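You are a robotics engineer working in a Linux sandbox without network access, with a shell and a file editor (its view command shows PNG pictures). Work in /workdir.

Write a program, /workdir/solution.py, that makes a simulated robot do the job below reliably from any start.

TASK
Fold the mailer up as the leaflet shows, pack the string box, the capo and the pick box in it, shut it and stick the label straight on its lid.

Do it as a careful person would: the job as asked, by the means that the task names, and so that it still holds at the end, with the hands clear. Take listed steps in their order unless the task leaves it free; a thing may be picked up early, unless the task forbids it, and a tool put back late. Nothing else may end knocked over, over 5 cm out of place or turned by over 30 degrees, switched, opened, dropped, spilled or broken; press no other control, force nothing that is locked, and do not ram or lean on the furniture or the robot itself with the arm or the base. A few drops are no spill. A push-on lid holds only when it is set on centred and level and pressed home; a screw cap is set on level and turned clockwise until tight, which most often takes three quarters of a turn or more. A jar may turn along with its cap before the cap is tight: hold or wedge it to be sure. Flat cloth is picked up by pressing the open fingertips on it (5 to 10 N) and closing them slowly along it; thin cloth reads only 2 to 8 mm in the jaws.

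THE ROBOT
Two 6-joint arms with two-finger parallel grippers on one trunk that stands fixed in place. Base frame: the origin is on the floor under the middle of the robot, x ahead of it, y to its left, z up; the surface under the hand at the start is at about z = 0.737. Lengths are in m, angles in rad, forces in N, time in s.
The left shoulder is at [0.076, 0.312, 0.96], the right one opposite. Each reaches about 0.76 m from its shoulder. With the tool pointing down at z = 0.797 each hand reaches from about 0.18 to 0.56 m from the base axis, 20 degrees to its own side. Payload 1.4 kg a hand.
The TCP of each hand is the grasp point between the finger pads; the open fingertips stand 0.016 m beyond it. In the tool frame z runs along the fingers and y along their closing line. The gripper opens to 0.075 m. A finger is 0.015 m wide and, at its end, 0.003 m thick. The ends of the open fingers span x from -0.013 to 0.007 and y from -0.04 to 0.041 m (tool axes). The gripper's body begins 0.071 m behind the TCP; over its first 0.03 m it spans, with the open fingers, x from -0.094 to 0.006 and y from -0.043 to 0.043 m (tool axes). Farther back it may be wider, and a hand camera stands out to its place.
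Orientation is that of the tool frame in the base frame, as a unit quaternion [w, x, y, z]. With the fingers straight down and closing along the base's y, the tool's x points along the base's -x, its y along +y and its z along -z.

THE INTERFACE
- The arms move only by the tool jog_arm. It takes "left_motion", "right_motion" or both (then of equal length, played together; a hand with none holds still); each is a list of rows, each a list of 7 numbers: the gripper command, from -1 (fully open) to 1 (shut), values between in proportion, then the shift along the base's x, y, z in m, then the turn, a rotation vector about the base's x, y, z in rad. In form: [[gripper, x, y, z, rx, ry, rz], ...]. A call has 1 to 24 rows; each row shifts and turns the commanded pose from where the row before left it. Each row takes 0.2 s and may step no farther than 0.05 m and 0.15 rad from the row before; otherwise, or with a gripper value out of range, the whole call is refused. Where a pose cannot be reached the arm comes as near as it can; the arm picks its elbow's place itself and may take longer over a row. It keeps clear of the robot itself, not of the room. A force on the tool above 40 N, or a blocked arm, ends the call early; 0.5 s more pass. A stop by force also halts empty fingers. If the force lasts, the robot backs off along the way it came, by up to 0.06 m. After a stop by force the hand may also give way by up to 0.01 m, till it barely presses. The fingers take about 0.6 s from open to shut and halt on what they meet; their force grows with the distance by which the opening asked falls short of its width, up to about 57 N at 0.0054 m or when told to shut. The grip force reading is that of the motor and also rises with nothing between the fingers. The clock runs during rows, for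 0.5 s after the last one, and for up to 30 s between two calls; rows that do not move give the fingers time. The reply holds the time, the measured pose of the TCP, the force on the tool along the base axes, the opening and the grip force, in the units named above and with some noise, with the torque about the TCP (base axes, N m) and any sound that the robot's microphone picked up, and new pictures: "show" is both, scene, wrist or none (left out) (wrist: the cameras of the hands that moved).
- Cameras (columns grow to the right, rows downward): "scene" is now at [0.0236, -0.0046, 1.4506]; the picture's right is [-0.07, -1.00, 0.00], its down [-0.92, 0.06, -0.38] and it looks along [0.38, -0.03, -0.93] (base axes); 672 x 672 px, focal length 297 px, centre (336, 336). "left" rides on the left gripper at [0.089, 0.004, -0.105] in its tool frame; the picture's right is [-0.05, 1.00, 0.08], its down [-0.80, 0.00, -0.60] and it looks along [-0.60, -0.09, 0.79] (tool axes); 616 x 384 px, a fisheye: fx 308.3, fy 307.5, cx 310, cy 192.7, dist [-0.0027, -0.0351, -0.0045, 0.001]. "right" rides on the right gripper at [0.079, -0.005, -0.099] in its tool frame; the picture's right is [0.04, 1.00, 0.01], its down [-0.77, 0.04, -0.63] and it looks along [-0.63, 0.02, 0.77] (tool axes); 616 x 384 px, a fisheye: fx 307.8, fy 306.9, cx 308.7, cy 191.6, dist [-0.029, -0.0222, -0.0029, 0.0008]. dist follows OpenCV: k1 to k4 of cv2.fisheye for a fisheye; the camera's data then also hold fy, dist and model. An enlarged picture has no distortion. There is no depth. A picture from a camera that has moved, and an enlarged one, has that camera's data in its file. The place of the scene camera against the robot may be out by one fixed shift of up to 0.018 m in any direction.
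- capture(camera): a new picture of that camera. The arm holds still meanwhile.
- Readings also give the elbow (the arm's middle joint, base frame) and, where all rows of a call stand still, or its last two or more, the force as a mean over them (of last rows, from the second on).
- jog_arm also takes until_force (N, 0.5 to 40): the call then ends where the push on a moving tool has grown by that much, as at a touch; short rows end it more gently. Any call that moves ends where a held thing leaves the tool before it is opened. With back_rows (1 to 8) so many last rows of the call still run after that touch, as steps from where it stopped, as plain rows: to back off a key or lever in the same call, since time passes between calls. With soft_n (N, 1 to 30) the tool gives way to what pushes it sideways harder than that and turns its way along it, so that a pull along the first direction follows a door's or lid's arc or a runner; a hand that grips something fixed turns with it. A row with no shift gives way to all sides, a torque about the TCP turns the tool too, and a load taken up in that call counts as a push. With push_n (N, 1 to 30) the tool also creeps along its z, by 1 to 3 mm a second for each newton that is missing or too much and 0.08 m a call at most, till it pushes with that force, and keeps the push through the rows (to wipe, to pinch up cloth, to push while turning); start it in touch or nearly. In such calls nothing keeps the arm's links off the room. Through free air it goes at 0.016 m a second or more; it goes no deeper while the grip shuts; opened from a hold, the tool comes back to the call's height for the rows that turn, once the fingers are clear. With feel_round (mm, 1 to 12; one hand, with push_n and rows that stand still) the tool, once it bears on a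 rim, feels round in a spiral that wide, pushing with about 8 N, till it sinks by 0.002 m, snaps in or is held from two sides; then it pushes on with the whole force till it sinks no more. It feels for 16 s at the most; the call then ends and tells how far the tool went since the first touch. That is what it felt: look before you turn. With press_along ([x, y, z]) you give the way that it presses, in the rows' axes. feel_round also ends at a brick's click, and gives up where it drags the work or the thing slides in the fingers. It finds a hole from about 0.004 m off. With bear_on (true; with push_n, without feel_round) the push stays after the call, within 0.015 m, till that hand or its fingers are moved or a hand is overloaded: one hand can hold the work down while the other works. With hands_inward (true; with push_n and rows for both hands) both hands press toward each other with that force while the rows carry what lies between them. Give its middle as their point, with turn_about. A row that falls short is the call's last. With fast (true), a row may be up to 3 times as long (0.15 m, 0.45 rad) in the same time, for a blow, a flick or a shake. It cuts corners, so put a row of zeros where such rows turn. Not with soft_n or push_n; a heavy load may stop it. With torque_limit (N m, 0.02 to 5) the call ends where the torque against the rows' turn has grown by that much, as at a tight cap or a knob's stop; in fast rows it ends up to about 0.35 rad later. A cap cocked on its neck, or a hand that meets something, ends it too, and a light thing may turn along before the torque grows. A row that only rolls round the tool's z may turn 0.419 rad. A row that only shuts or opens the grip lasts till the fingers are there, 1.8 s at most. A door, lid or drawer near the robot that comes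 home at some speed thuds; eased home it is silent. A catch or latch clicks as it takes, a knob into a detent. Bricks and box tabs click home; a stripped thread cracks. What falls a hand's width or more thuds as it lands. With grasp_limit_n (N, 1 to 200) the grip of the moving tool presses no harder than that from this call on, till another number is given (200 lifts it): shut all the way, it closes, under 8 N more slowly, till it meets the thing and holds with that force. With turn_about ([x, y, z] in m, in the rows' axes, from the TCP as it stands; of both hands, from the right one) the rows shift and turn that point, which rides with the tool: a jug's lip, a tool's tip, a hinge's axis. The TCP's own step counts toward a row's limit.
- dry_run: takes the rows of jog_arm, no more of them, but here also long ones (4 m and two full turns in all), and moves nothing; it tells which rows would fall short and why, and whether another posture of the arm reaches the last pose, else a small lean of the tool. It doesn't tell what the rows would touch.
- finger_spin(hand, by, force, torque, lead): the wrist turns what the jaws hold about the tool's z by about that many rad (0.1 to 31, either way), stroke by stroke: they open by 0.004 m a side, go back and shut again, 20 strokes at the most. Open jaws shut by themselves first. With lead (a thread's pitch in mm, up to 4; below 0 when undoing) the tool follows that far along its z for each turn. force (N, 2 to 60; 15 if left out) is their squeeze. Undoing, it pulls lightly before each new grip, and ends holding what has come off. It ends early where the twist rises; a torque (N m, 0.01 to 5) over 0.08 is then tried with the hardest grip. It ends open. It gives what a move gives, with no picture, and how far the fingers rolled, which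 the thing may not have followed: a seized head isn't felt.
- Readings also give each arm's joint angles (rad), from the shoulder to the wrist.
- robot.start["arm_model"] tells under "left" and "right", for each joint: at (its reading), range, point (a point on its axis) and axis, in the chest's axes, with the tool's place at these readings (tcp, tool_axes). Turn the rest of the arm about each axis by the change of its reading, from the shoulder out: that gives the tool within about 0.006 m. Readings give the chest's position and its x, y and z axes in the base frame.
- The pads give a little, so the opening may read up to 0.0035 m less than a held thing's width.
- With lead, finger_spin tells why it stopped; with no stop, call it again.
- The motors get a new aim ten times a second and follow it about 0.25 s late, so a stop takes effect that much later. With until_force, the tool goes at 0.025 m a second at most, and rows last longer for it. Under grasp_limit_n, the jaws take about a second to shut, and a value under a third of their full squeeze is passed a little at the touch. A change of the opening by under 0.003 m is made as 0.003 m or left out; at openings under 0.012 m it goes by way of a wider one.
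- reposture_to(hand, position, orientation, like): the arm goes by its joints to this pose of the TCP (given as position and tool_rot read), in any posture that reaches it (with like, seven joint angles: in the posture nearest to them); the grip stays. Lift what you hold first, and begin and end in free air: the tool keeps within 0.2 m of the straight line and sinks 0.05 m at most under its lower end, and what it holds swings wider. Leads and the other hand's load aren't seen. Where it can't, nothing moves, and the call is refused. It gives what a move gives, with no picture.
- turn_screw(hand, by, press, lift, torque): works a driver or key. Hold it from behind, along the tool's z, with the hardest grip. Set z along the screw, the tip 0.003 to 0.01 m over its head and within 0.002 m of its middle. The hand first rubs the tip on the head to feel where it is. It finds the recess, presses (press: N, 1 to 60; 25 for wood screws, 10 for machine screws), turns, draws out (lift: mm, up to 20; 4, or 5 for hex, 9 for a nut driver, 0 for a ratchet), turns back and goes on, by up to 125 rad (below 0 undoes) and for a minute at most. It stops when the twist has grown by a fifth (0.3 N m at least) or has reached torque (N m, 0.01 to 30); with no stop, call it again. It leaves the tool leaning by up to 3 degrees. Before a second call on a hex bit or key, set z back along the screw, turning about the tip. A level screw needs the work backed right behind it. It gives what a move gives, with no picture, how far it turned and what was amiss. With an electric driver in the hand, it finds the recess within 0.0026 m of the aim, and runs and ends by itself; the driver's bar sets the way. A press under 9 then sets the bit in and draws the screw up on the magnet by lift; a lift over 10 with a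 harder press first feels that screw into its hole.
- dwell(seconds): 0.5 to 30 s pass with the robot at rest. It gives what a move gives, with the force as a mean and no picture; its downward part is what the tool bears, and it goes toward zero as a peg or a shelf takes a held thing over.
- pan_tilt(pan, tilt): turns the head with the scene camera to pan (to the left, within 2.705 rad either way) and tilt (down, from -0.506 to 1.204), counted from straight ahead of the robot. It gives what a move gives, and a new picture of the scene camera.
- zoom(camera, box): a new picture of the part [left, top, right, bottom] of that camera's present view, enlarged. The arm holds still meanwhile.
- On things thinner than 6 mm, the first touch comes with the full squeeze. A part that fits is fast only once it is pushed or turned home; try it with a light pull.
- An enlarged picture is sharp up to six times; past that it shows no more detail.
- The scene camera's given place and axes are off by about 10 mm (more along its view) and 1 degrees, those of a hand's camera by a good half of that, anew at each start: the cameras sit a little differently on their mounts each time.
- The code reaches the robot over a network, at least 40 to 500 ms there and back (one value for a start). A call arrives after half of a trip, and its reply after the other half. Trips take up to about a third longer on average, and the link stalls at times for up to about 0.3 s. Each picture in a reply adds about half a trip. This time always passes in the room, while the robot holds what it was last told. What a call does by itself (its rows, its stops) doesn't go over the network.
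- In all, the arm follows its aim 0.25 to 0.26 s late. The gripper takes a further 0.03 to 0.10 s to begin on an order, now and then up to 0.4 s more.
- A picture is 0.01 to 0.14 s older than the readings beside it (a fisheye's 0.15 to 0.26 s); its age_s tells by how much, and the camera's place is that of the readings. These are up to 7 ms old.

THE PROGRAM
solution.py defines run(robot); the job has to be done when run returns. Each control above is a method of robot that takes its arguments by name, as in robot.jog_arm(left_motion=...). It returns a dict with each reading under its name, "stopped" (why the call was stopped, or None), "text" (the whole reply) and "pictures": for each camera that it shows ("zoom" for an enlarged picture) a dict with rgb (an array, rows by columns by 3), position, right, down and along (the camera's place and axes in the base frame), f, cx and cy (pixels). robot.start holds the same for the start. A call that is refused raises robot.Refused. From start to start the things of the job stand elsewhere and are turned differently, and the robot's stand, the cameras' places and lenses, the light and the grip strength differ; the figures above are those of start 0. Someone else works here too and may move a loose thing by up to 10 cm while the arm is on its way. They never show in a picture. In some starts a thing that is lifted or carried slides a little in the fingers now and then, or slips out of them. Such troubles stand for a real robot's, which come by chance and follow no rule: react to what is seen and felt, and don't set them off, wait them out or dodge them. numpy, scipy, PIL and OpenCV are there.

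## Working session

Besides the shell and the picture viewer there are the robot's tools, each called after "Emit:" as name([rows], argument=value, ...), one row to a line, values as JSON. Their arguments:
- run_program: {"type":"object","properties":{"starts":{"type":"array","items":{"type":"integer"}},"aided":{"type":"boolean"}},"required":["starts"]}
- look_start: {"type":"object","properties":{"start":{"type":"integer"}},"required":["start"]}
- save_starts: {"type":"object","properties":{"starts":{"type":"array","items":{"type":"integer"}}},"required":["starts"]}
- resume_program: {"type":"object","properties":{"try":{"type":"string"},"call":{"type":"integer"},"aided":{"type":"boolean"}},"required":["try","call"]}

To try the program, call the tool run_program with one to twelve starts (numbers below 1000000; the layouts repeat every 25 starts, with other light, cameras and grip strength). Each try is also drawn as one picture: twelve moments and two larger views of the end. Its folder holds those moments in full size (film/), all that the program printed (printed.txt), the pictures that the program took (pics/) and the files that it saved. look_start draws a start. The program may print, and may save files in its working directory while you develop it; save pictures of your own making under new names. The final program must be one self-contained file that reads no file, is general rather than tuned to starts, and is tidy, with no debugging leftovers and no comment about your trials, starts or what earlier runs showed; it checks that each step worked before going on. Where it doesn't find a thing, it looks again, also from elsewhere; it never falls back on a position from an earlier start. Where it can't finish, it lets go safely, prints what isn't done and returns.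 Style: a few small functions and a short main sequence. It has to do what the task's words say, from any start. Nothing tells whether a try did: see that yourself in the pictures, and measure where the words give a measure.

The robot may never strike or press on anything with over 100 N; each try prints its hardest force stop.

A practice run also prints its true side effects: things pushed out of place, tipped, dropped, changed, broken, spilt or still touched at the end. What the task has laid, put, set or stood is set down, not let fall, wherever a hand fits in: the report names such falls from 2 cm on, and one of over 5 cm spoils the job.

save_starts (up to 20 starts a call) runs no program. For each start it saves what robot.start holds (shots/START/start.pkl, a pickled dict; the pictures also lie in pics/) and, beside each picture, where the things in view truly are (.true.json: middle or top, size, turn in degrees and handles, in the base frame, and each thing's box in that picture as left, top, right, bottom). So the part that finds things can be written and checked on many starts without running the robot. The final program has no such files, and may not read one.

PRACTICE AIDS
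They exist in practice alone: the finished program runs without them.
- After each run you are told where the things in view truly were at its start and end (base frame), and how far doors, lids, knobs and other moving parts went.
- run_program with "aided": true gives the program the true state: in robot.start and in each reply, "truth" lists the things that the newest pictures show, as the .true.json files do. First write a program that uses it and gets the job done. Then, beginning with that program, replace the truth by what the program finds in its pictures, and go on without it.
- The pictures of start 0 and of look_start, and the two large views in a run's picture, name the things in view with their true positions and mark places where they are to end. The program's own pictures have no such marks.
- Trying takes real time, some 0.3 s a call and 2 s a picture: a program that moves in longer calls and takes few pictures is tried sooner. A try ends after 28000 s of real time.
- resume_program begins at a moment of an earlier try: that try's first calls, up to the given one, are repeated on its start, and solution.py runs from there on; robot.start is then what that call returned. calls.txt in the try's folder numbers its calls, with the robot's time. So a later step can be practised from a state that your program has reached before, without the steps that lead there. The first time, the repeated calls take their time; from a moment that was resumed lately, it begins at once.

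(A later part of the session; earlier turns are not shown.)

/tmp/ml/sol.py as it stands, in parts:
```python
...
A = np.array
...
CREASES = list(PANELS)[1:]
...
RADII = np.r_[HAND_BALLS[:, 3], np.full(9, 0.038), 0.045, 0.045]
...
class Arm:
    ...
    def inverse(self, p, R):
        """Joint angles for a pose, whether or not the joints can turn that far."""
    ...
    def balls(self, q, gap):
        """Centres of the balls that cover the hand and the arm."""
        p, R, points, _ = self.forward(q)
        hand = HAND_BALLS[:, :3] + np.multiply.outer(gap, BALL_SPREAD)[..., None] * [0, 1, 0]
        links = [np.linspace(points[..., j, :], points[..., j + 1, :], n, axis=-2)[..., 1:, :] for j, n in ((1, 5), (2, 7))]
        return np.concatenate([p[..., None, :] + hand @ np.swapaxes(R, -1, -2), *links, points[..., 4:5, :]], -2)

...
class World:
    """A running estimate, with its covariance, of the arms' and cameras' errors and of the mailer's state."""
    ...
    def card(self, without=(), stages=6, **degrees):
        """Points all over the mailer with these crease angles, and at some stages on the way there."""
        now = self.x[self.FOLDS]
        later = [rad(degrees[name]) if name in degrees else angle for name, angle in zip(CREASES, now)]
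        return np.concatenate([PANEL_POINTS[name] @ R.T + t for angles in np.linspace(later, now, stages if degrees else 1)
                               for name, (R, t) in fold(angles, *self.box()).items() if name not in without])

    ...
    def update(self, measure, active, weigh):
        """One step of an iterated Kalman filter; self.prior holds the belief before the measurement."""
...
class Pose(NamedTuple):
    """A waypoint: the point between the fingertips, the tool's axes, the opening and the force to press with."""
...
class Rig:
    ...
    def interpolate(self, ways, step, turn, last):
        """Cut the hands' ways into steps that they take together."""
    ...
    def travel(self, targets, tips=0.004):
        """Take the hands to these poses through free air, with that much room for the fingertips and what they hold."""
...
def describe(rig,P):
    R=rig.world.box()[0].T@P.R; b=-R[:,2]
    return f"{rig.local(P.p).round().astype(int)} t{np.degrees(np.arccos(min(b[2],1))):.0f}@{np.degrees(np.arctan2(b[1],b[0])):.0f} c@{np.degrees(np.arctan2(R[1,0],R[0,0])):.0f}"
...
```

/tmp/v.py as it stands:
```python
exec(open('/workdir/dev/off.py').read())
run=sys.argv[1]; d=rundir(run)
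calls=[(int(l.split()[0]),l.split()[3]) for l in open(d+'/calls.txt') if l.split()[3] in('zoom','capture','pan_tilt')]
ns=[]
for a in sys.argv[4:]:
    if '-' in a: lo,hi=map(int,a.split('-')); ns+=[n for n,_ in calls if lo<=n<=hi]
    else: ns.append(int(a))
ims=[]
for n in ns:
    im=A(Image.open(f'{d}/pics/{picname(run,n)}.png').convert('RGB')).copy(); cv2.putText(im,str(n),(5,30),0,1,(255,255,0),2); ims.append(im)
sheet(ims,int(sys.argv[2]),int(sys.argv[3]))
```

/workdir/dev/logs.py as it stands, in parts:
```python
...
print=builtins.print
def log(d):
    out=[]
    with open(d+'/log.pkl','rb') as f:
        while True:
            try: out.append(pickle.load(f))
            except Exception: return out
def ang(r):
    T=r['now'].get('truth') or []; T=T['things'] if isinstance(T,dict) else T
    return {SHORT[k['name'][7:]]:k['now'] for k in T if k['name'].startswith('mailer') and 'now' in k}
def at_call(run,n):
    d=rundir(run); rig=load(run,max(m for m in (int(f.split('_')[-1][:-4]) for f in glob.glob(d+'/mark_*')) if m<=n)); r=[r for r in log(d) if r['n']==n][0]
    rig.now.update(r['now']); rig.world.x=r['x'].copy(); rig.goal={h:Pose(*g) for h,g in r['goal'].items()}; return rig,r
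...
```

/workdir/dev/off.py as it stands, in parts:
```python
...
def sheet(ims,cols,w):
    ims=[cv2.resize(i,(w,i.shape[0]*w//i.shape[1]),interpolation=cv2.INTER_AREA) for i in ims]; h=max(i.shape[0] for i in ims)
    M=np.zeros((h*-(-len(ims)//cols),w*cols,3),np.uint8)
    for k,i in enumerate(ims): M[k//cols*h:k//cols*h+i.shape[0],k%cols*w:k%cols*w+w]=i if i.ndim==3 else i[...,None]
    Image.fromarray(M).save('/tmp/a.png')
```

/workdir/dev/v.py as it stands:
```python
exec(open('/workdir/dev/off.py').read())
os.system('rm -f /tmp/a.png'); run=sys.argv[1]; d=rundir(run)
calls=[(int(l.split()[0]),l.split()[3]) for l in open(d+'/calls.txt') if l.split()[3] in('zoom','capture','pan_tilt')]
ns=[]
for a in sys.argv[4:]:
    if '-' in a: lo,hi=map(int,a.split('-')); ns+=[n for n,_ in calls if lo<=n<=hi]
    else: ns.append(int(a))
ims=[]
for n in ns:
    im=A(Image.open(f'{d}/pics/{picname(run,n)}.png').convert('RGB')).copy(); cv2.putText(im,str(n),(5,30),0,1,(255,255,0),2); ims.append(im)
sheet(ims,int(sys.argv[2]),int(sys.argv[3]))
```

```bash
cd /workdir && ./tr 121_start67 440 495 | cut -c1-260; echo; ./tr 121_start69 650 790 | cut -c1-260
```

```text
443 - right front ear in 0
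443 plan 13 6s r[ 97 -132 57] t40@-120 c@-73 | l[-40 -4 21] t30@-120 c@-120
457 peak err [0 3 1] fearR=168 front=85
458 done F21/3 err [0 3 1] fearR=96
463 - right back ear in 0
463 here 427 -> goal (0.33 -0.02 -66) dislike 3
463 MOVE to (0.405 -0.035 -45) 
472 done F14/13 err [ 8 4 -6] 
476 MOVE to (0.330 -0.020 -63) 
479 no room
479 right back ear in: it is not seen where it was
481 done F7/3 err [100 130 -34] back=90 lid=4
492 look (0.397 -0.038 -39) err [100 130 -34] 
492 ERROR FAILED right back ear in: Trouble('the mailer is not to be made out') [('fold_ear', 1761), ('persist', 1512), ('is_in', 1759), ('look', 1215)]
492 END FAILED right back ear in: Trouble('the mailer is not to be made out') t=1070 real 1820 cpu 305 MB 255

667 peak err [3 0 0] back=91 lid=20 tuck=164
668 done F6/12 err [4 0 0] lid=9 tuck=96
672 look (0.373 0.108 -83) innerL=85~96 topL=94~84
673 flush False lid None
673 - shutting the lid 1
691 ! stopped in row 3 (left hand): the held thing left the tool; the commanded pose is now the []
710 peak err [25 8 0] TILT 32 back=86 lid=58 topR=88 tuck=106 wingR=88
711 done F19/2 err [92 3 0] TILT 5 back=89 lid=15 tuck=96 wingR=80
715 look (0.321 0.213 -47) innerL=85~96 lid=28 topL=94~84 tuck=94~97 wingL=87~81
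716 flush False lid 27.7
716 - shutting the lid 2
716 here inf -> goal (0.39 0.16 -90) dislike 1
716 MOVE to (0.375 0.160 -73) 
719 no room
719 shutting the lid: a hand meets something on its way in
720 done F1/6 err [-24 -28 -4] innerR=90 lid=32 tuck=114
724 look (0.337 0.234 -52) innerL=85~96 lid=29 topL=94~84 tuck=96
725 flush False lid 28.8
725 - shutting the lid 3
744 peak err [7 6 0] lid=90 topR=90 wingL=89 wingR=89
745 done F4/5 err [8 6 0] lid=55
747 look (0.330 0.228 -52) innerL=85~96 topL=94~84 wingL=88~77
748 flush False lid 55.3
748 - shutting the lid 4
748 here inf -> goal (0.39 0.16 -90) dislike 1
748 MOVE to (0.375 0.175 -80) 
751 no room
751 shutting the lid: a hand meets something on its way in
752 done F28/1 err [ 3 1 -1] back=91 lid=87 tuck=33
756 look (0.323 0.226 -51) innerL=85~96 lid=56~59 topL=94~84 tuck=57~71 wingL=88~80
757 flush False lid 55.6
757 - shutting the lid 5
757 here inf -> goal (0.39 0.16 -90) dislike 1
757 MOVE to (0.360 0.175 -80) 
761 no room
761 shutting the lid: a hand meets something on its way in
762 done F28/12 lid=87 tuck=45
767 look (0.330 0.243 -47) innerL=85~96 lid=55~60 topL=94~84 tuck=55~75 wingL=88~72
768 flush False lid 55.4
768 - shutting the lid 6
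768 here inf -> goal (0.39 0.16 -90) dislike 1
768 MOVE to (0.360 0.205 -76) 
772 no room
772 shutting the lid: a hand meets something on its way in
773 done F1/8 err [-14 -26 -15] lid=86 tuck=53
778 look (0.337 0.239 -45) innerL=85~96 lid=55~59 topL=94~84 tuck=54~68 wingL=88~71
779 flush False lid 55.4
779 - shutting the lid 7
779 here 17 -> goal (0.39 0.16 -90) dislike 1
779 MOVE to (0.375 0.190 -73) 
783 no room
783 shutting the lid: a hand meets something on its way in
784 done F1/8 err [-12 -22 -12] lid=86 tuck=53
789 look (0.335 0.247 -44) innerL=85~96 lid=55~58 topL=94~84 tuck=54~68 wingL=88~72
790 flush False lid 55.4
790 ERROR FAILED shutting the lid: Trouble('shutting the lid does not work') [('shut_lid', 2138), ('persist', 1515)]
790 END FAILED shutting the lid: Trouble('shutting the lid does not work') t=1448 real 2413 cpu 231 MB 246
```

```bash
cd /workdir && ./tr 121_start67 330 443 | grep -v "^[0-9]* \(peak\|done\)" | cut -c1-220; grep -n "^46[3-9]\|^47[0-9]" runs/121_start67/trace.txt | cut -c1-240; python3 dev/lg.py 121_start67 472 482 lr front back | cut -c1-200; python3 dev/v.py 121_start67 4 330 462-492
```

```text
355 - back wall 0
408 - left front ear in 0
408 plan 24 59s l[-128 -116 60] t40@-80 c@-81 | r[40 -4 21] t55@-31 c@-102
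425 - left back ear in 0
425 plan 17 32s l[-148 102 68] t24@160 c@-120 | r[40 -4 21] t55@-30 c@-102
443 - right front ear in 0
443 plan 13 6s r[ 97 -132 57] t40@-120 c@-73 | l[-40 -4 21] t30@-120 c@-120
101:463   look (0.514 -0.035 -60) err [0 2 0] 
102:463 - folding the right back ear in 0 t=947
103:463   here 427 -> goal (0.33 -0.02 -66) dislike 3
104:463   MOVE to (0.405 -0.035 -45) crowd [1.1 3.  3.7 2.5 0. ]
105:463   best 12 l[-119   19   21] t30@180 c@146 | r[132   4  21] t15@-120 c@-151
106:472    done F14/13 (0.405 -0.035 -45) err [ 8  4 -6] 
107:476    see scene 0.66 n 365 [-0.1  0.6  0.2] err [0 1 0]
108:476   look (0.397 -0.038 -39) err [0 1 0] 
109:476   MOVE to (0.330 -0.020 -63) crowd [0.  0.  0.7 1.1 0. ]
110:476   best 9 l[-48  -2  21] t0@-180 c@159 | r[134  16  21] t30@-51 c@-141
111:479   no room
112:479    why r 0 cost 237.0 d29.0 slack 97@5/2 table 4@3/3 card -17@0/19 | [102  20  24] t24@-60 c@-179
113:479    why r 24 cost 237.5 d28.8 slack 97@5/2 table 4@3/3 card -17@0/19 | [102  20  24] t24@-60 c@-179
114:479    why l 497 cost 0.2 d0.2 slack 1032@0/3 table 11@1/3 card 10@1/3 | [-40  -4   0] t15@-171 c@158
115:479    why l 507 cost 0.8 d0.2 slack 902@0/3 table 11@1/3 card 10@1/3 | [-40  -4   0] t15@-141 c@-172
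116:479 folding the right back ear in: it is not seen where it was
472 settle  l[-183 -144 3] e[0 1 0] F[2 6 10] g0 r[58 -67 0] e[-1 0 3] F[3 3 12] g0  box[-56 -103 0 21 t0] 
473 let_go  l[-132 -18 5] e[-4 1 -5] F[-1 2 6] g0 r[120 0 4] e[-4 -2 -4] F[2 -2 2] g0  box[-3 -9 0 6 t0] 
474 let_go  l[-139 -16 18] e[4 -1 3] F[0 -1 -1] g0 r[117 -5 14] e[-1 3 7] F[0 1 0] g0  
475 travel  l[-511 222 217] e[2 1 0] F[1 -2 -1] g75 r[173 -364 216] e[-1 0 0] F[0 0 1] g75 front=84 box[-3 -9 0 6 t0] 
477 travel  l[-6 -15 115] e[-20 10 -37] F[-1 -1 10] g0 r[143 25 47] e[-3 -1 -2] F[0 0 0] g0 back=92 box[-8 -106 1 16 t0] 
478 travel  l[-54 -6 12] e[6 4 9] F[-1 -1 0] g0 r[136 16 22] e[-2 0 -2] F[-2 -2 1] g0 back=90 box[4 -164 0 34 t0] 
480 draw_back  l[-57 -4 78] e[4 -1 4] F[-3 0 1] g15 r[136 16 23] e[-2 0 -2] F[-1 0 0] g0  
481 draw_back  l[-56 -5 80] e[3 0 2] F[0 0 -2] g15 r[155 -9 80] e[1 1 4] F[0 -1 0] g15  
482 travel  l[-481 286 218] e[2 -3 -2] F[0 -1 0] g75 r[139 -373 215] e[-4 0 2] F[1 -1 0] g75 front=84 box[4 -164 0 34 t0] 
```

View /tmp/a.png

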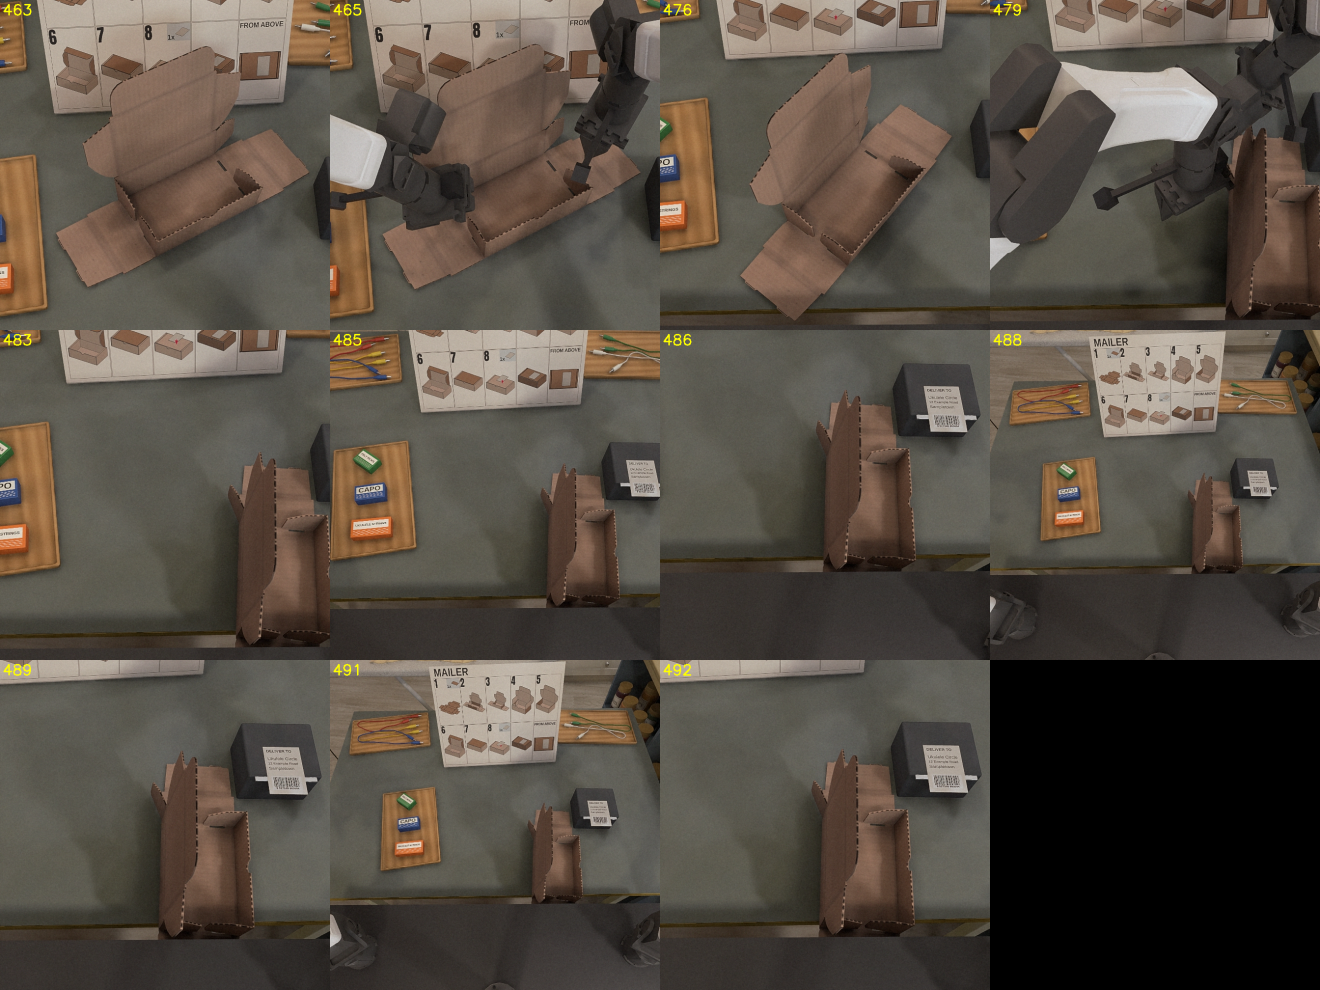

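```bash
cd /workdir && sed -n '/    def travel/,$p' src/e_rig.py; sed -n '1,/^class Pose/p' src/e_rig.py; sed -n '/^BALLS\|^RADII\|^LEEWAY/p;/def balls/,/^$/p' src/c_arm.py; sed -n '1,25p' src/c_arm.py; grep -n "^47[5-8] " runs/121_start67/calls.txt | cut -c1-200
```

```text
    def travel(self, targets, tips=0.004):
        """Take the hands to these poses through free air, with that much room for the fingertips and what they hold."""
        def ways(hand):
            arm, a, b = self.arms[hand], self.goal[hand], targets[hand]
            q0, q1 = arm.inverse(a.p, a.R), arm.inverse(b.p, b.R)
            line = np.clip(q0 + np.outer(np.interp(range(1, 27), (4, 23), (0, 1)), q1 - q0), *(arm.range + [0.06, -0.06]).T)
            for lift, aside, fold_in in product((0, 0.07, 0.15, 0.25, 0.4, 0.6), (0, 0.15, 0.35), (0, 0.5, 1)):
                detour = A([-aside, -lift * (1 + fold_in), lift * fold_in * 1.2, 0, 0, 0])
                q = np.clip(line + np.outer(np.interp(range(1, 27), (0, 6, 21, 27), (0, 1, 1, 0)), detour),
                            np.minimum(line, arm.range[:, 0] + 0.15), np.maximum(line, arm.range[:, 1] - 0.15))
                yield 4 * np.abs(detour).sum(), [*map(Pose, *arm.forward(q)[:2], [a.gap] * 12 + [b.gap] * 14), b]
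        moving = [h for h in targets if not np.allclose(targets[h].p, self.goal[h].p)]
        if moving:
            self.trim.update({h: np.zeros(3) for h in moving})
            best = self.best({h: (list(ways(h)), self.world.card()) for h in moving}, tips)
            self.move({h: way[2::3] for h, way in best.items()}, step=0.045, turn=0.145)

    def parked(self, hand, swing=0.9):
        """A pose out of the head's sight of the table, turned as near to this far outward as there is room."""
        options = [(3 * abs(angle - swing), [Pose(self.arms[hand].points[0] * LEVEL + turn @ [0.235, 0, 0.95], turn @ DOWN, OPEN)])
                   for angle in np.arange(-0.7, 1.3, 0.1) for turn in [rot(-UP * SIDE[hand] * angle)]]
        return options[self.rate(hand, options, [-UP])[0].argmin()][1][0]

    def park(self, swing=0.9):
        """Take the hands out of the way. A stop leaves their commands off the readings, so these are then set anew."""
        self.travel({h: self.parked(h, swing) for h in HANDS})
        for hand in HANDS * self.adrift:
            (p, R), self.sent[hand] = self.sent[hand], read_pose(self.now, hand)
            with suppress(self.robot.Refused):
                self.call("reposture_to", hand=hand, position=(p - R @ TIP).tolist(), like=self.now[hand + "_joint angles"],
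                          orientation=np.roll(Rotation.from_matrix(R).as_quat(), 1).tolist())
                self.sent[hand] = p, R
        self.adrift = False

    def view(self, name):
        self.call("dwell", seconds=0.5)
        return self.world.aim(View(self.call("capture", camera=name)["pictures"][name], name, self.now, self.arms))

    def close_view(self, centre, half):
        """An enlarged picture of the scene around a point."""
        head = self.head
        head.p, head.R = head.told
        uv, size = head.project(centre), head.f[0] * half / ((centre - head.p) @ head.R[:, 2])
        corner = np.clip(uv - size, 0, A(head.rgb.shape[1::-1]) - 1 - 2 * size).astype(int)
        box = left, top, right, bottom = [int(n) for n in (*corner, *(corner + int(2 * size)))]
        view = View(self.call("zoom", camera="scene", box=box)["pictures"]["zoom"], "scene", self.now, self.arms)
        view.room, view.card = cv2.resize(head.room[top:bottom, left:right], view.rgb.shape[1::-1]), head.card
        return self.world.aim(view)

    def turn_head(self, pan, tilt):
        self.head = View(self.call("pan_tilt", pan=pan, tilt=tilt)["pictures"]["scene"], "scene", self.now, self.arms)
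        return self.head

    # Places and ways in the mailer's frame (mm, degrees).

    def at(self, u, v, w=0):
        R, t = self.world.box()
        return t + R @ A([u, v, w]) / 1000

    def way(self, u, v, w=0):
        return self.world.box()[0] @ unit([u, v, w])

    def local(self, p):
        R, t = self.world.box()
        return (p - t) @ R * 1000

# ---------------------------------------------------------------- moving

OPEN = 0.075
TRUNK_CORNER = A([0.185, -0.5, 0.868])


class Pose(NamedTuple):
RADII = np.r_[HAND_BALLS[:, 3], np.full(9, 0.038), 0.045, 0.045]
LEEWAY = np.minimum(RADII + 0.003, 0.022)      # the room that each ball should have
    def balls(self, q, gap):
        """Centres of the balls that cover the hand and the arm."""
        p, R, points, _ = self.forward(q)
        hand = HAND_BALLS[:, :3] + np.multiply.outer(gap, BALL_SPREAD)[..., None] * [0, 1, 0]
        links = [np.linspace(points[..., j, :], points[..., j + 1, :], n, axis=-2)[..., 1:, :] for j, n in ((1, 5), (2, 7))]
        return np.concatenate([p[..., None, :] + hand @ np.swapaxes(R, -1, -2), *links, points[..., 4:5, :]], -2)

# ---------------------------------------------------------------- arms and cameras

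JOINTS = [0, 1, 3, 4, 5, 6]
TIP = A([-0.002, 0.0, 0.016])          # between the fingertips, from the TCP in tool axes
STIFFNESS = A([70, 70, 70, 11, 11, 11])    # of the joints, N m per rad
SAG = rad([0, 0.05, 0.08, 0.55, 0.5, 0])   # how far the joints give, per N m
# Balls that cover a hand: x, y, z from the fingertips and radius (mm). The first two are the fingertips.
FINGER_BALLS = [(x, s * y, z, r) for x, y, z, r in (
    (0, 1, -4, 4), (1, 3, -17, 5), (-13, 3, -18, 5), (-1, 6, -34, 8), (-17, 6, -34, 7), (-31, 6, -36, 7),
    (-5, 10, -57, 12), (-28, 10, -57, 12), (-51, 10, -59, 12)) for s in (1, -1)]
HAND_BALLS = A(FINGER_BALLS + [(x, y, -94, 22) for x in (-11, -42, -73) for y in (-27, 27)] + [
    (-42, 0, -135, 34), (-42, 0, -180, 34), (91, 0, -130, 26), (40, 0, -138, 10)]) / 1000
BALL_SPREAD = np.sign(HAND_BALLS[:, 1]) * np.r_[np.full(len(FINGER_BALLS), 0.5), np.full(10, 0.22)]
RADII = np.r_[HAND_BALLS[:, 3], np.full(9, 0.038), 0.045, 0.045]
LEEWAY = np.minimum(RADII + 0.003, 0.022)      # the room that each ball should have


class Arm:
    """Kinematics of one arm, for one pose or many. Its poses are those of the point between the fingertips."""

    UPRIGHT = A([0, 0, 0, 0, np.pi / 2, 0])

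    def __init__(self, start, hand):
        m, chest = start["arm_model"][hand], A(start["chest position"])
        self.at, self.range = A(m["at"])[JOINTS], A(m["range"])[JOINTS]
475:475 1005.3 s jog_arm
476:476 1005.6 s zoom
477:477 1015.3 s jog_arm
478:478 1016.5 s jog_arm
```

```bash
cd /workdir && cat > /tmp/q21.py <<'E'
exec(open('/workdir/dev/logs.py').read())
rig,r=at_call('121_start67',476); L={q['n']:q for q in log('/workdir/runs/121_start67')}
tg={h:Pose(*g) for h,g in L[478]['goal'].items()}
def mv(ways,**k):
    st=rig.interpolate(ways,k['step'],k['turn'],rig.goal); card=cKDTree(rig.world.card())
    for i,p in enumerate(st[LEFT]):
        q=rig.arms[LEFT].inverse(p.p,p.R); c=rig.arms[LEFT].balls(q[None],A([p.gap]))[0]; d=card.query(c)[0]-RADII
        print(i,describe(rig,p),'%.0f/%d'%(d.min()*1000,d.argmin()),q.round(2))
rig.move=mv; rig.travel(tg)
print(L[477]['now']['left_joint angles'])
E
python3 /tmp/q21.py
```

```text
0 [-509  221  238] t6@-83 c@-83 345/28 [-0.9 -0.1  1.9  1.3  1.6 -0. ]
1 [-509  219  259] t11@-83 c@-83 345/28 [-0.9 -0.2  1.9  1.3  1.6 -0. ]
2 [-508  216  281] t17@-83 c@-83 345/28 [-0.9 -0.3  1.9  1.3  1.6 -0. ]
3 [-495  219  300] t22@-87 c@-87 345/28 [-0.8 -0.3  1.8  1.2  1.6 -0. ]
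4 [-481  221  320] t28@-90 c@-91 345/28 [-0.8 -0.4  1.8  1.2  1.6 -0. ]
5 [-468  223  339] t33@-93 c@-95 346/28 [-0.7 -0.5  1.8  1.2  1.6 -0. ]
6 [-443  231  343] t33@-99 c@-101 346/28 [-0.6 -0.4  1.8  1.2  1.6 -0. ]
7 [-419  240  346] t34@-104 c@-107 346/28 [-0.5 -0.4  1.7  1.2  1.6 -0. ]
8 [-394  248  350] t34@-109 c@-113 337/1 [-0.5 -0.3  1.7  1.2  1.6 -0.1]
9 [-364  250  349] t34@-114 c@-119 318/1 [-0.3 -0.3  1.7  1.2  1.6 -0.1]
10 [-334  251  348] t34@-119 c@-125 299/1 [-0.2 -0.2  1.6  1.1  1.6 -0.1]
11 [-304  252  348] t34@-125 c@-131 278/1 [-0.2 -0.2  1.6  1.1  1.6 -0.1]
12 [-271  243  345] t34@-130 c@-137 283/1 [-0.1 -0.1  1.6  1.1  1.6 -0.1]
13 [-239  234  343] t34@-135 c@-143 256/1 [ 0.  -0.1  1.5  1.1  1.6 -0.1]
14 [-207  225  340] t34@-140 c@-149 230/1 [ 0.1 -0.   1.5  1.1  1.6 -0.1]
15 [-176  204  335] t34@-145 c@-155 197/1 [ 0.2  0.   1.5  1.1  1.6 -0.1]
16 [-145  183  330] t34@-151 c@-161 167/1 [ 0.3  0.1  1.4  1.   1.6 -0.1]
17 [-114  162  326] t34@-156 c@-167 139/1 [ 0.4  0.1  1.4  1.   1.6 -0.2]
18 [-89 129 319] t34@-161 c@-173 111/1 [ 0.5  0.2  1.4  1.   1.6 -0.2]
19 [-64  97 312] t34@-166 c@-179 90/1 [ 0.6  0.2  1.4  1.   1.6 -0.2]
20 [-39  65 305] t34@-171 c@175 82/0 [ 0.6  0.3  1.3  1.   1.6 -0.2]
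21 [-31  44 267] t30@-174 c@172 53/0 [ 0.7  0.3  1.3  0.9  1.6 -0.2]
22 [-23  24 228] t26@-176 c@170 49/0 [ 0.7  0.4  1.3  0.9  1.6 -0.2]
23 [-16   4 190] t21@-179 c@167 56/19 [ 0.8  0.6  1.3  0.9  1.6 -0.2]
24 [ -8 -16 151] t17@178 c@165 50/19 [ 0.8  0.7  1.2  0.9  1.6 -0.2]
25 [-18 -16 119] t13@178 c@165 46/19 [ 0.8  0.7  1.3  0.9  1.6 -0.2]
26 [-29 -16  86] t9@178 c@165 44/19 [ 0.8  0.8  1.3  0.9  1.6 -0.2]
27 [-39 -15  53] t4@178 c@165 41/19 [ 0.8  0.9  1.3  0.9  1.6 -0.2]
28 [-50 -15  21] t0@177 c@165 20/0 [ 0.8  1.   1.2  0.9  1.6 -0.2]
[0.822, 0.801, 0.0, 1.15, 0.967, 1.55, -0.26]
```

```bash
cd /workdir && cat > /tmp/q22.py <<'E'
exec(open('/workdir/dev/logs.py').read())
T={}
for r in log('/workdir/runs/121_start67'):
    T.update(ang(r))
    if r['n']>=400 and r['control']=='zoom' or 474<r['n']<481:
        b=dict(zip(CREASES,np.degrees(r['x'][World.FOLDS]))); m=[t for t in (r['now'].get('truth') or []) if t['name']=='mailer']
        print(r['n'],r['control'],' '.join(f"{k} {T.get(k,0):.0f}~{b[k]:.0f}" for k in('back','lid','front')),m and (np.round(m[0]['centre'],3),m[0]['yaw']), r['now']['text'][:150] if r['n']==477 else '')
E
python3 /tmp/q22.py; python3 dev/v.py 121_start67 2 660 476 479
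```

```text
407 zoom back 152~88 lid 2~-1 front 94~96 (array([ 0.5, -0. ,  0.7]), -60.0) 
408 zoom back 152~91 lid 2~0 front 94~95 (array([ 0.5, -0. ,  0.7]), -60.0) 
411 zoom back 91~91 lid 2~0 front 94~96 (array([ 0.5, -0. ,  0.7]), -60.0) 
425 zoom back 90~91 lid 2~0 front 88~96 (array([ 0.5, -0. ,  0.7]), -60.0) 
428 zoom back 90~91 lid 2~0 front 88~89 (array([ 0.5, -0. ,  0.7]), -60.0) 
443 zoom back 85~91 lid 2~0 front 88~89 (array([ 0.5, -0. ,  0.7]), -60.0) 
446 zoom back 85~86 lid 1~0 front 88~88 (array([ 0.5, -0. ,  0.7]), -60.0) 
463 zoom back 85~86 lid 1~0 front 84~88 (array([ 0.5, -0. ,  0.7]), -60.0) 
465 zoom back 85~86 lid 1~0 front 84~85 (array([ 0.5, -0. ,  0.7]), -60.0) 
475 jog_arm back 85~86 lid 1~0 front 84~85 (array([ 0.4, -0. ,  0.7]), -39.0) 
476 zoom back 85~86 lid 1~0 front 84~85 (array([ 0.4, -0. ,  0.7]), -39.0) 
477 jog_arm back 92~82 lid 12~0 front 84~86 (array([ 0.3, -0.1,  0.7]), -23.0) t: 1015.3
left_position: [0.3862, -0.0397, 0.8649]
left_tool_rot: [0.104, 0.513, 0.851, -0.041]
left_wrist_force: [-1.8, -0.1, 9.6]
left_wrist_torque:
478 jog_arm back 90~82 lid 4~0 front 84~86 (array([ 0.3, -0.2,  0.7]), -5.0) 
479 zoom back 90~82 lid 4~0 front 84~86 (array([ 0.3, -0.2,  0.7]), -5.0) 
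480 jog_arm back 90~82 lid 4~0 front 84~86 (array([ 0.3, -0.2,  0.7]), -5.0) 
483 zoom back 90~82 lid 4~0 front 84~86 (array([ 0.3, -0.2,  0.7]), -5.0) 
485 zoom back 90~82 lid 4~0 front 84~86 (array([ 0.3, -0.2,  0.7]), -5.0) 
486 zoom back 90~95 lid 4~0 front 84~79 (array([ 0.3, -0.2,  0.7]), -5.0) 
488 zoom back 90~82 lid 4~0 front 84~86 (array([ 0.3, -0.2,  0.7]), -5.0) 
489 zoom back 90~82 lid 4~3 front 84~87 (array([ 0.3, -0.2,  0.7]), -5.0) 
491 zoom back 90~82 lid 4~0 front 84~86 (array([ 0.3, -0.2,  0.7]), -5.0) 
492 zoom back 90~84 lid 4~0 front 84~85 (array([ 0.3, -0.2,  0.7]), -5.0) 
```

View /tmp/a.png

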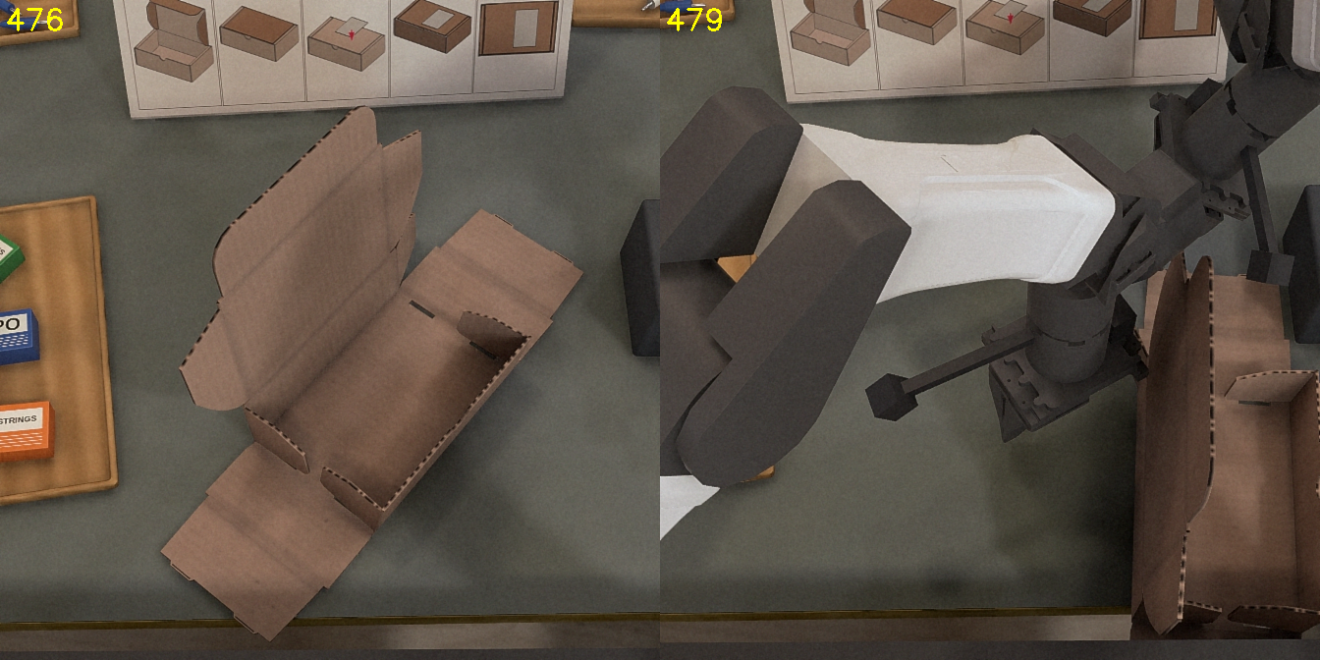

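```bash
cd /workdir && sed -i "s/^tg=/rig.world.x=L[477]['x'].copy(); tg=/" /tmp/q21.py && python3 /tmp/q21.py | tail -n 16; sed -n '/^def short/,/^$/p' src/*.py
```

```text
11 [-196  276  275] t23@-141 c@-148 221/18 [ 0.   0.1  1.6  1.1  1.6 -0.1]
12 [-165  262  270] t23@-146 c@-154 195/18 [ 0.1  0.2  1.5  1.1  1.6 -0.1]
13 [-137  236  262] t23@-152 c@-160 160/1 [ 0.2  0.2  1.5  1.1  1.6 -0.1]
14 [-109  210  255] t23@-157 c@-166 125/1 [ 0.3  0.3  1.4  1.   1.6 -0.1]
15 [-81 184 247] t23@-162 c@-172 93/1 [ 0.4  0.3  1.4  1.   1.6 -0.2]
16 [-61 148 238] t23@-167 c@-178 55/1 [ 0.5  0.4  1.4  1.   1.6 -0.2]
17 [-41 112 228] t23@-172 c@176 18/1 [ 0.6  0.4  1.4  1.   1.6 -0.2]
18 [-21  76 219] t23@-178 c@170 11/0 [ 0.6  0.5  1.3  1.   1.6 -0.2]
19 [-20  55 191] t20@-180 c@167 22/6 [ 0.7  0.5  1.3  0.9  1.6 -0.2]
20 [-18  35 163] t17@178 c@165 26/19 [ 0.7  0.6  1.3  0.9  1.6 -0.2]
21 [-17  14 135] t14@175 c@162 32/19 [ 0.8  0.7  1.3  0.9  1.6 -0.2]
22 [-15  -7 106] t11@172 c@159 49/26 [ 0.8  0.8  1.2  0.9  1.6 -0.2]
23 [-26  -5  78] t8@172 c@159 40/26 [ 0.8  0.8  1.2  0.9  1.6 -0.2]
24 [-37  -4  49] t4@172 c@159 30/26 [ 0.8  0.9  1.2  0.9  1.6 -0.2]
25 [-48  -2  21] t0@174 c@159 20/0 [ 0.8  1.   1.2  0.9  1.6 -0.2]
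[0.822, 0.801, 0.0, 1.15, 0.967, 1.55, -0.26]
def short(value, wanted, scale):
    """A cost for falling short of what is wanted."""
    return (np.maximum(wanted - value, 0) / scale) ** 2
```

```bash
cd /workdir && grep "^4[89][0-9]" runs/121_start67/trace.txt | cut -c1-200; python3 - <<'E'
exec(open('/workdir/dev/logs.py').read())
sheet([A(Image.open(f)) for f in sorted(glob.glob('/workdir/runs/121_start67/ov_4[89]*'))[-4:]],2,620)
E
```

```text
481    done F7/3 (0.397 -0.038 -39) err [100 130 -34] back=90 lid=4
483    see scene 0.06 n 190 [0. 0. 0.] err [ -7  14 -11]
483    see scene 0.06 n 193 [0. 0. 0.] err [ -7  14 -11]
485    see scene 0.42 n 306 [0. 0. 0.] err [ 1  7 -1]
485    see scene 0.47 n 305 [0. 0. 0.] err [ 1  7 -1]
486    see scene 0.32 n 329 [0. 0. 0.] err [ 3  7 -1]
486    see scene 0.43 n 330 [0. 0. 0.] err [ 3  7 -1]
488    see scene 0.20 n 275 [0. 0. 0.] err [63 -6 -2]
488    see scene 0.14 n 253 [0. 0. 0.] err [63 -6 -2]
489    see scene 0.21 n 331 [0. 0. 0.] err [59 -4 -1]
489    see scene 0.20 n 332 [0. 0. 0.] err [59 -4 -1]
491    see scene 0.25 n 324 [0. 0. 0.] err [58 -4 -1]
491    see scene 0.22 n 280 [0. 0. 0.] err [58 -4 -1]
492    see scene 0.23 n 328 [0. 0. 0.] err [58 -4 -1]
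492    see scene 0.23 n 324 [0. 0. 0.] err [58 -4 -1]
492   look (0.397 -0.038 -39) err [100 130 -34] 
492 ERROR FAILED folding the right back ear in: Trouble('the mailer is not to be made out') [('fold_ear', 1761), ('persist', 1512), ('is_in', 1759), ('look', 1215)]
492 END FAILED folding the right back ear in: Trouble('the mailer is not to be made out') t=1070 real 1820 cpu 305 MB 255
```

View /tmp/a.png

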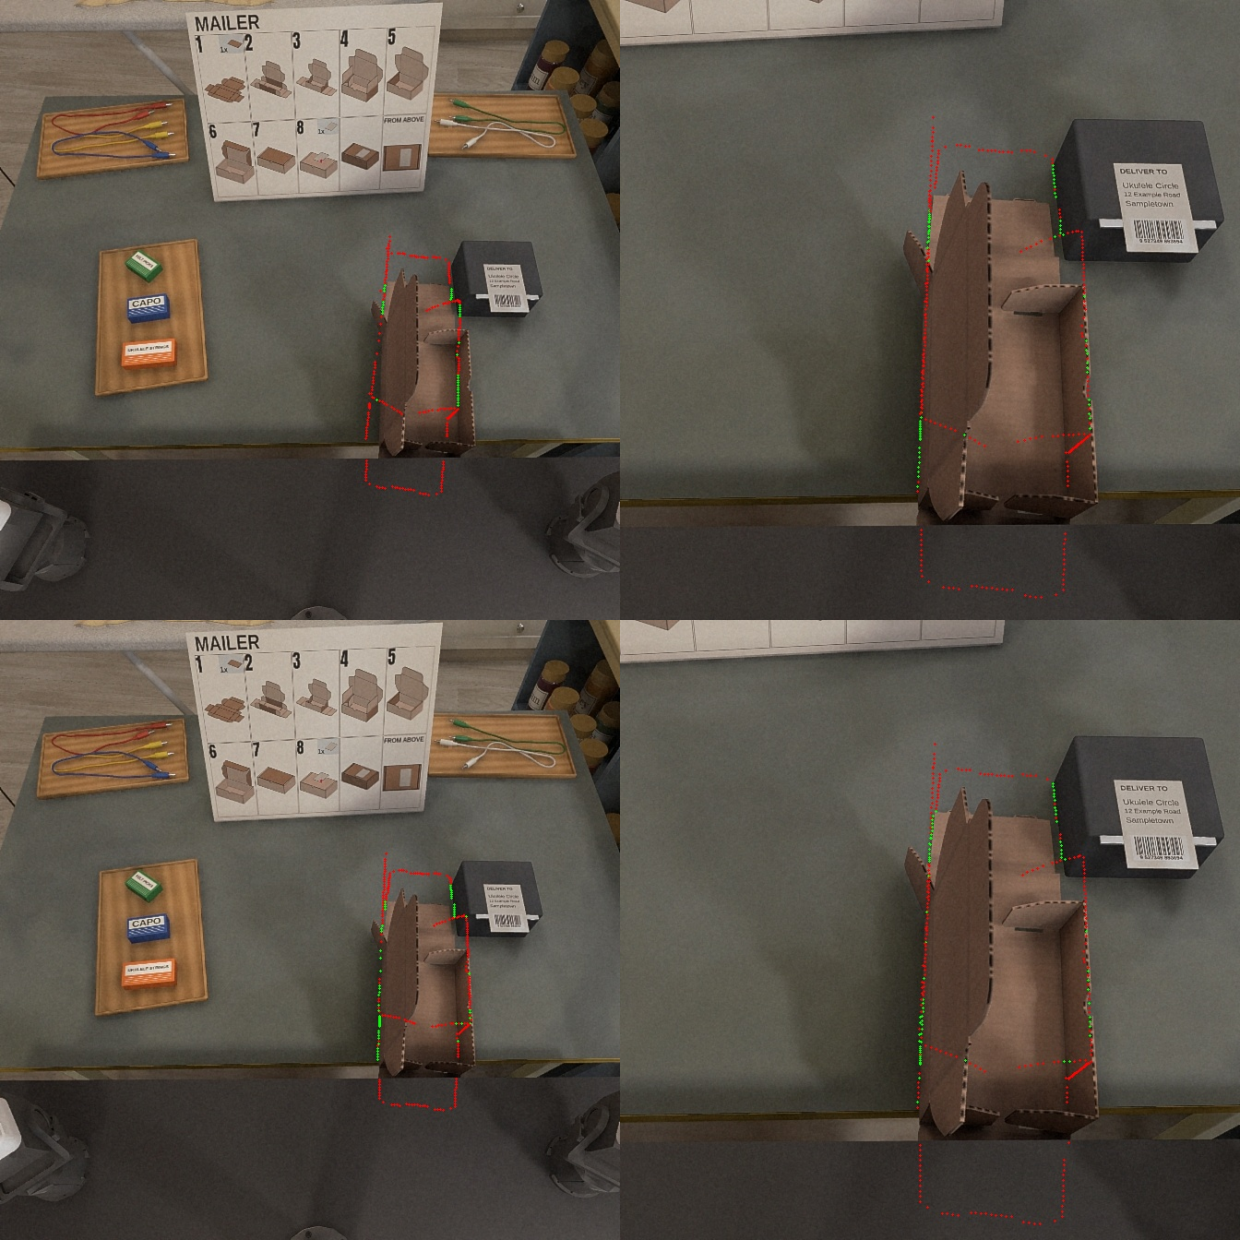

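```bash
cd /workdir && python3 dev/lg.py 121_start69 672 694 l lid tuck wingL wingR | cut -c1-200; python3 dev/lg.py 121_start69 736 746 l lid tuck wingL wingR front | cut -c1-200; for s in 54 60 61 69 71 72 77 84 89 90 99; do echo $s $(grep "done.*wing[LR]=" runs/121_start$s/trace.txt | grep -o "wing[LR]=[0-9]*" | head -3); done; python3 dev/v.py 121_start69 3 440 672 673 724 747 748 790
```

```text
672     wingL=87 wingR=80 box[0 -4 1 -0 t0] 
673     wingL=87 wingR=80 box[0 -1 1 0 t0] 
674 travel  l[-32 38 218] e[-1 0 2] F[-1 0 0] g42 lid=9 tuck=96 wingL=87 wingR=80 box[0 -1 1 0 t0] 
676 lead_lid_d  l[-6 28 163] e[0 -1 -1] F[-1 1 1] g42 lid=10 tuck=100 wingL=87 wingR=80 box[1 0 1 0 t0] 
677 track  l[0 23 150] e[0 2 -2] F[-1 1 2] g42 lid=11 tuck=114 wingL=87 wingR=80 box[2 0 1 0 t0] 
678 track  l[1 19 140] e[-1 -3 1] F[0 1 2] g39 lid=15 tuck=126 wingL=87 wingR=80 box[2 0 1 0 t0] 
679 track  l[1 12 135] e[-1 -5 -2] F[0 1 1] g39 lid=19 tuck=128 wingL=87 wingR=80 box[2 0 1 0 t0] 
680 track  l[1 6 130] e[-1 -5 -3] F[-1 2 2] g39 lid=24 tuck=128 wingL=87 wingR=80 box[2 0 1 0 t0] 
681 track  l[2 0 126] e[-2 -7 -4] F[0 2 4] g39 lid=26 tuck=130 wingL=87 wingR=80 box[2 -1 1 0 t0] 
682 track  l[4 -4 123] e[-4 -7 -5] F[1 3 3] g39 lid=27 tuck=133 wingL=87 wingR=79 box[4 -6 1 -1 t0] 
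683 track  l[6 -9 119] e[-6 -7 -5] F[0 2 5] g39 lid=27 tuck=133 wingL=87 wingR=79 box[4 -11 1 -1 t0] 
684 track  l[6 -13 117] e[-6 -7 -6] F[0 2 5] g39 lid=27 tuck=133 wingL=87 wingR=79 box[5 -15 1 -1 t0] 
685 track  l[6 -16 115] e[-6 -7 -8] F[0 2 4] g39 lid=27 tuck=133 wingL=87 wingR=79 box[4 -19 1 -1 t0] 
686 track  l[6 -17 113] e[-6 -9 -8] F[-1 2 5] g39 lid=27 tuck=132 wingL=87 wingR=79 box[5 -21 1 -1 t0] 
687 track  l[6 -17 113] e[-6 -10 -9] F[0 2 7] g39 lid=28 tuck=132 wingL=87 wingR=79 box[5 -21 1 -1 t0] 
688 track  l[6 -17 113] e[-6 -10 -9] F[0 2 5] g39 lid=28 tuck=132 wingL=87 wingR=80 box[5 -21 1 -1 t0] 
689 track  l[6 -17 113] e[-6 -10 -9] F[0 2 5] g39  
690 track  l[6 -17 113] e[-6 -10 -9] F[-1 2 4] g39  
691 lead_lid_d  l[9 -11 116] e[-9 -13 -11] F[0 1 1] g28 lid=23 tuck=152 wingL=87 wingR=79 box[7 -30 2 0 t1] stopped in row 3 (left hand): the held thing left 
692 lead_lid_d  l[7 -15 114] e[-7 -8 -9] F[0 0 2] g28 lid=22 tuck=149 wingL=87 wingR=79 box[7 -34 1 0 t0] 
693 lead_lid_d  l[7 -15 114] e[-7 -8 -9] F[0 1 3] g28  
694 track  l[8 -17 104] e[-8 -11 -12] F[0 2 4] g28 lid=27 tuck=149 wingL=87 wingR=79 box[7 -34 1 0 t0] 
736 lead_lid_d  l[0 -24 105] e[0 1 0] F[-1 -1 2] g29 lid=52 tuck=126 wingL=88 wingR=88 front=89 box[-1 -3 1 -0 t0] 
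737 track  l[0 -27 96] e[0 -2 -4] F[0 0 2] g29 lid=58 tuck=126 wingL=88 wingR=88 front=89 box[0 -1 1 -0 t0] 
738 track  l[0 -33 83] e[0 0 0] F[-1 -2 3] g29 lid=67 tuck=124 wingL=88 wingR=88 front=89 box[0 -1 1 -0 t0] 
739 track  l[1 -35 74] e[-1 -3 0] F[-1 0 2] g36 lid=71 tuck=123 wingL=88 wingR=88 front=89 box[0 -2 1 -0 t0] 
740 track  l[1 -42 72] e[-1 -2 2] F[-1 -1 1] g60 lid=70 tuck=102 wingL=88 wingR=88 front=89 box[0 -2 1 -0 t0] 
741 track  l[1 -50 75] e[-1 -4 0] F[-1 0 1] g61 lid=73 tuck=101 wingL=88 wingR=88 front=89 box[0 -6 1 -0 t0] 
742 track  l[2 -55 67] e[-2 -1 -1] F[0 2 1] g61 lid=80 tuck=98 wingL=88 wingR=88 front=89 box[1 -9 1 -0 t0] 
743 track  l[2 -56 60] e[-2 -1 0] F[0 1 2] g61 lid=86 tuck=95 wingL=89 wingR=89 front=89 box[1 -9 1 -0 t0] 
744 lead_lid_d  l[1 -56 55] e[-1 -1 5] F[0 2 2] g61 lid=90 tuck=95 wingL=89 wingR=89 front=89 box[1 -9 1 -0 t0] 
745 lead_lid_d  l[-1 -57 129] e[1 0 1] F[2 2 1] g60 lid=55 tuck=95 wingL=88 wingR=88 front=89 box[0 -10 1 -0 t0] 
746 travel  l[-276 51 198] e[-1 0 2] F[-1 0 -1] g75 lid=55 tuck=95 wingL=88 box[0 -10 1 -0 t0] 
54 wingL=2 wingR=86 wingL=82
60 wingL=2 wingR=81 wingL=82
61 wingL=2 wingR=82 wingL=82
69 wingL=3 wingR=80 wingL=87
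71 wingL=2 wingR=81 wingL=83
72 wingL=2 wingL=0 wingR=86
77 wingL=2 wingR=81 wingL=84
84 wingL=2 wingR=81 wingL=82
89 wingL=2 wingL= wingR=6
90 wingL=2 wingR=82 wingL=81
99 wingL=2 wingR=87 wingL=79
```

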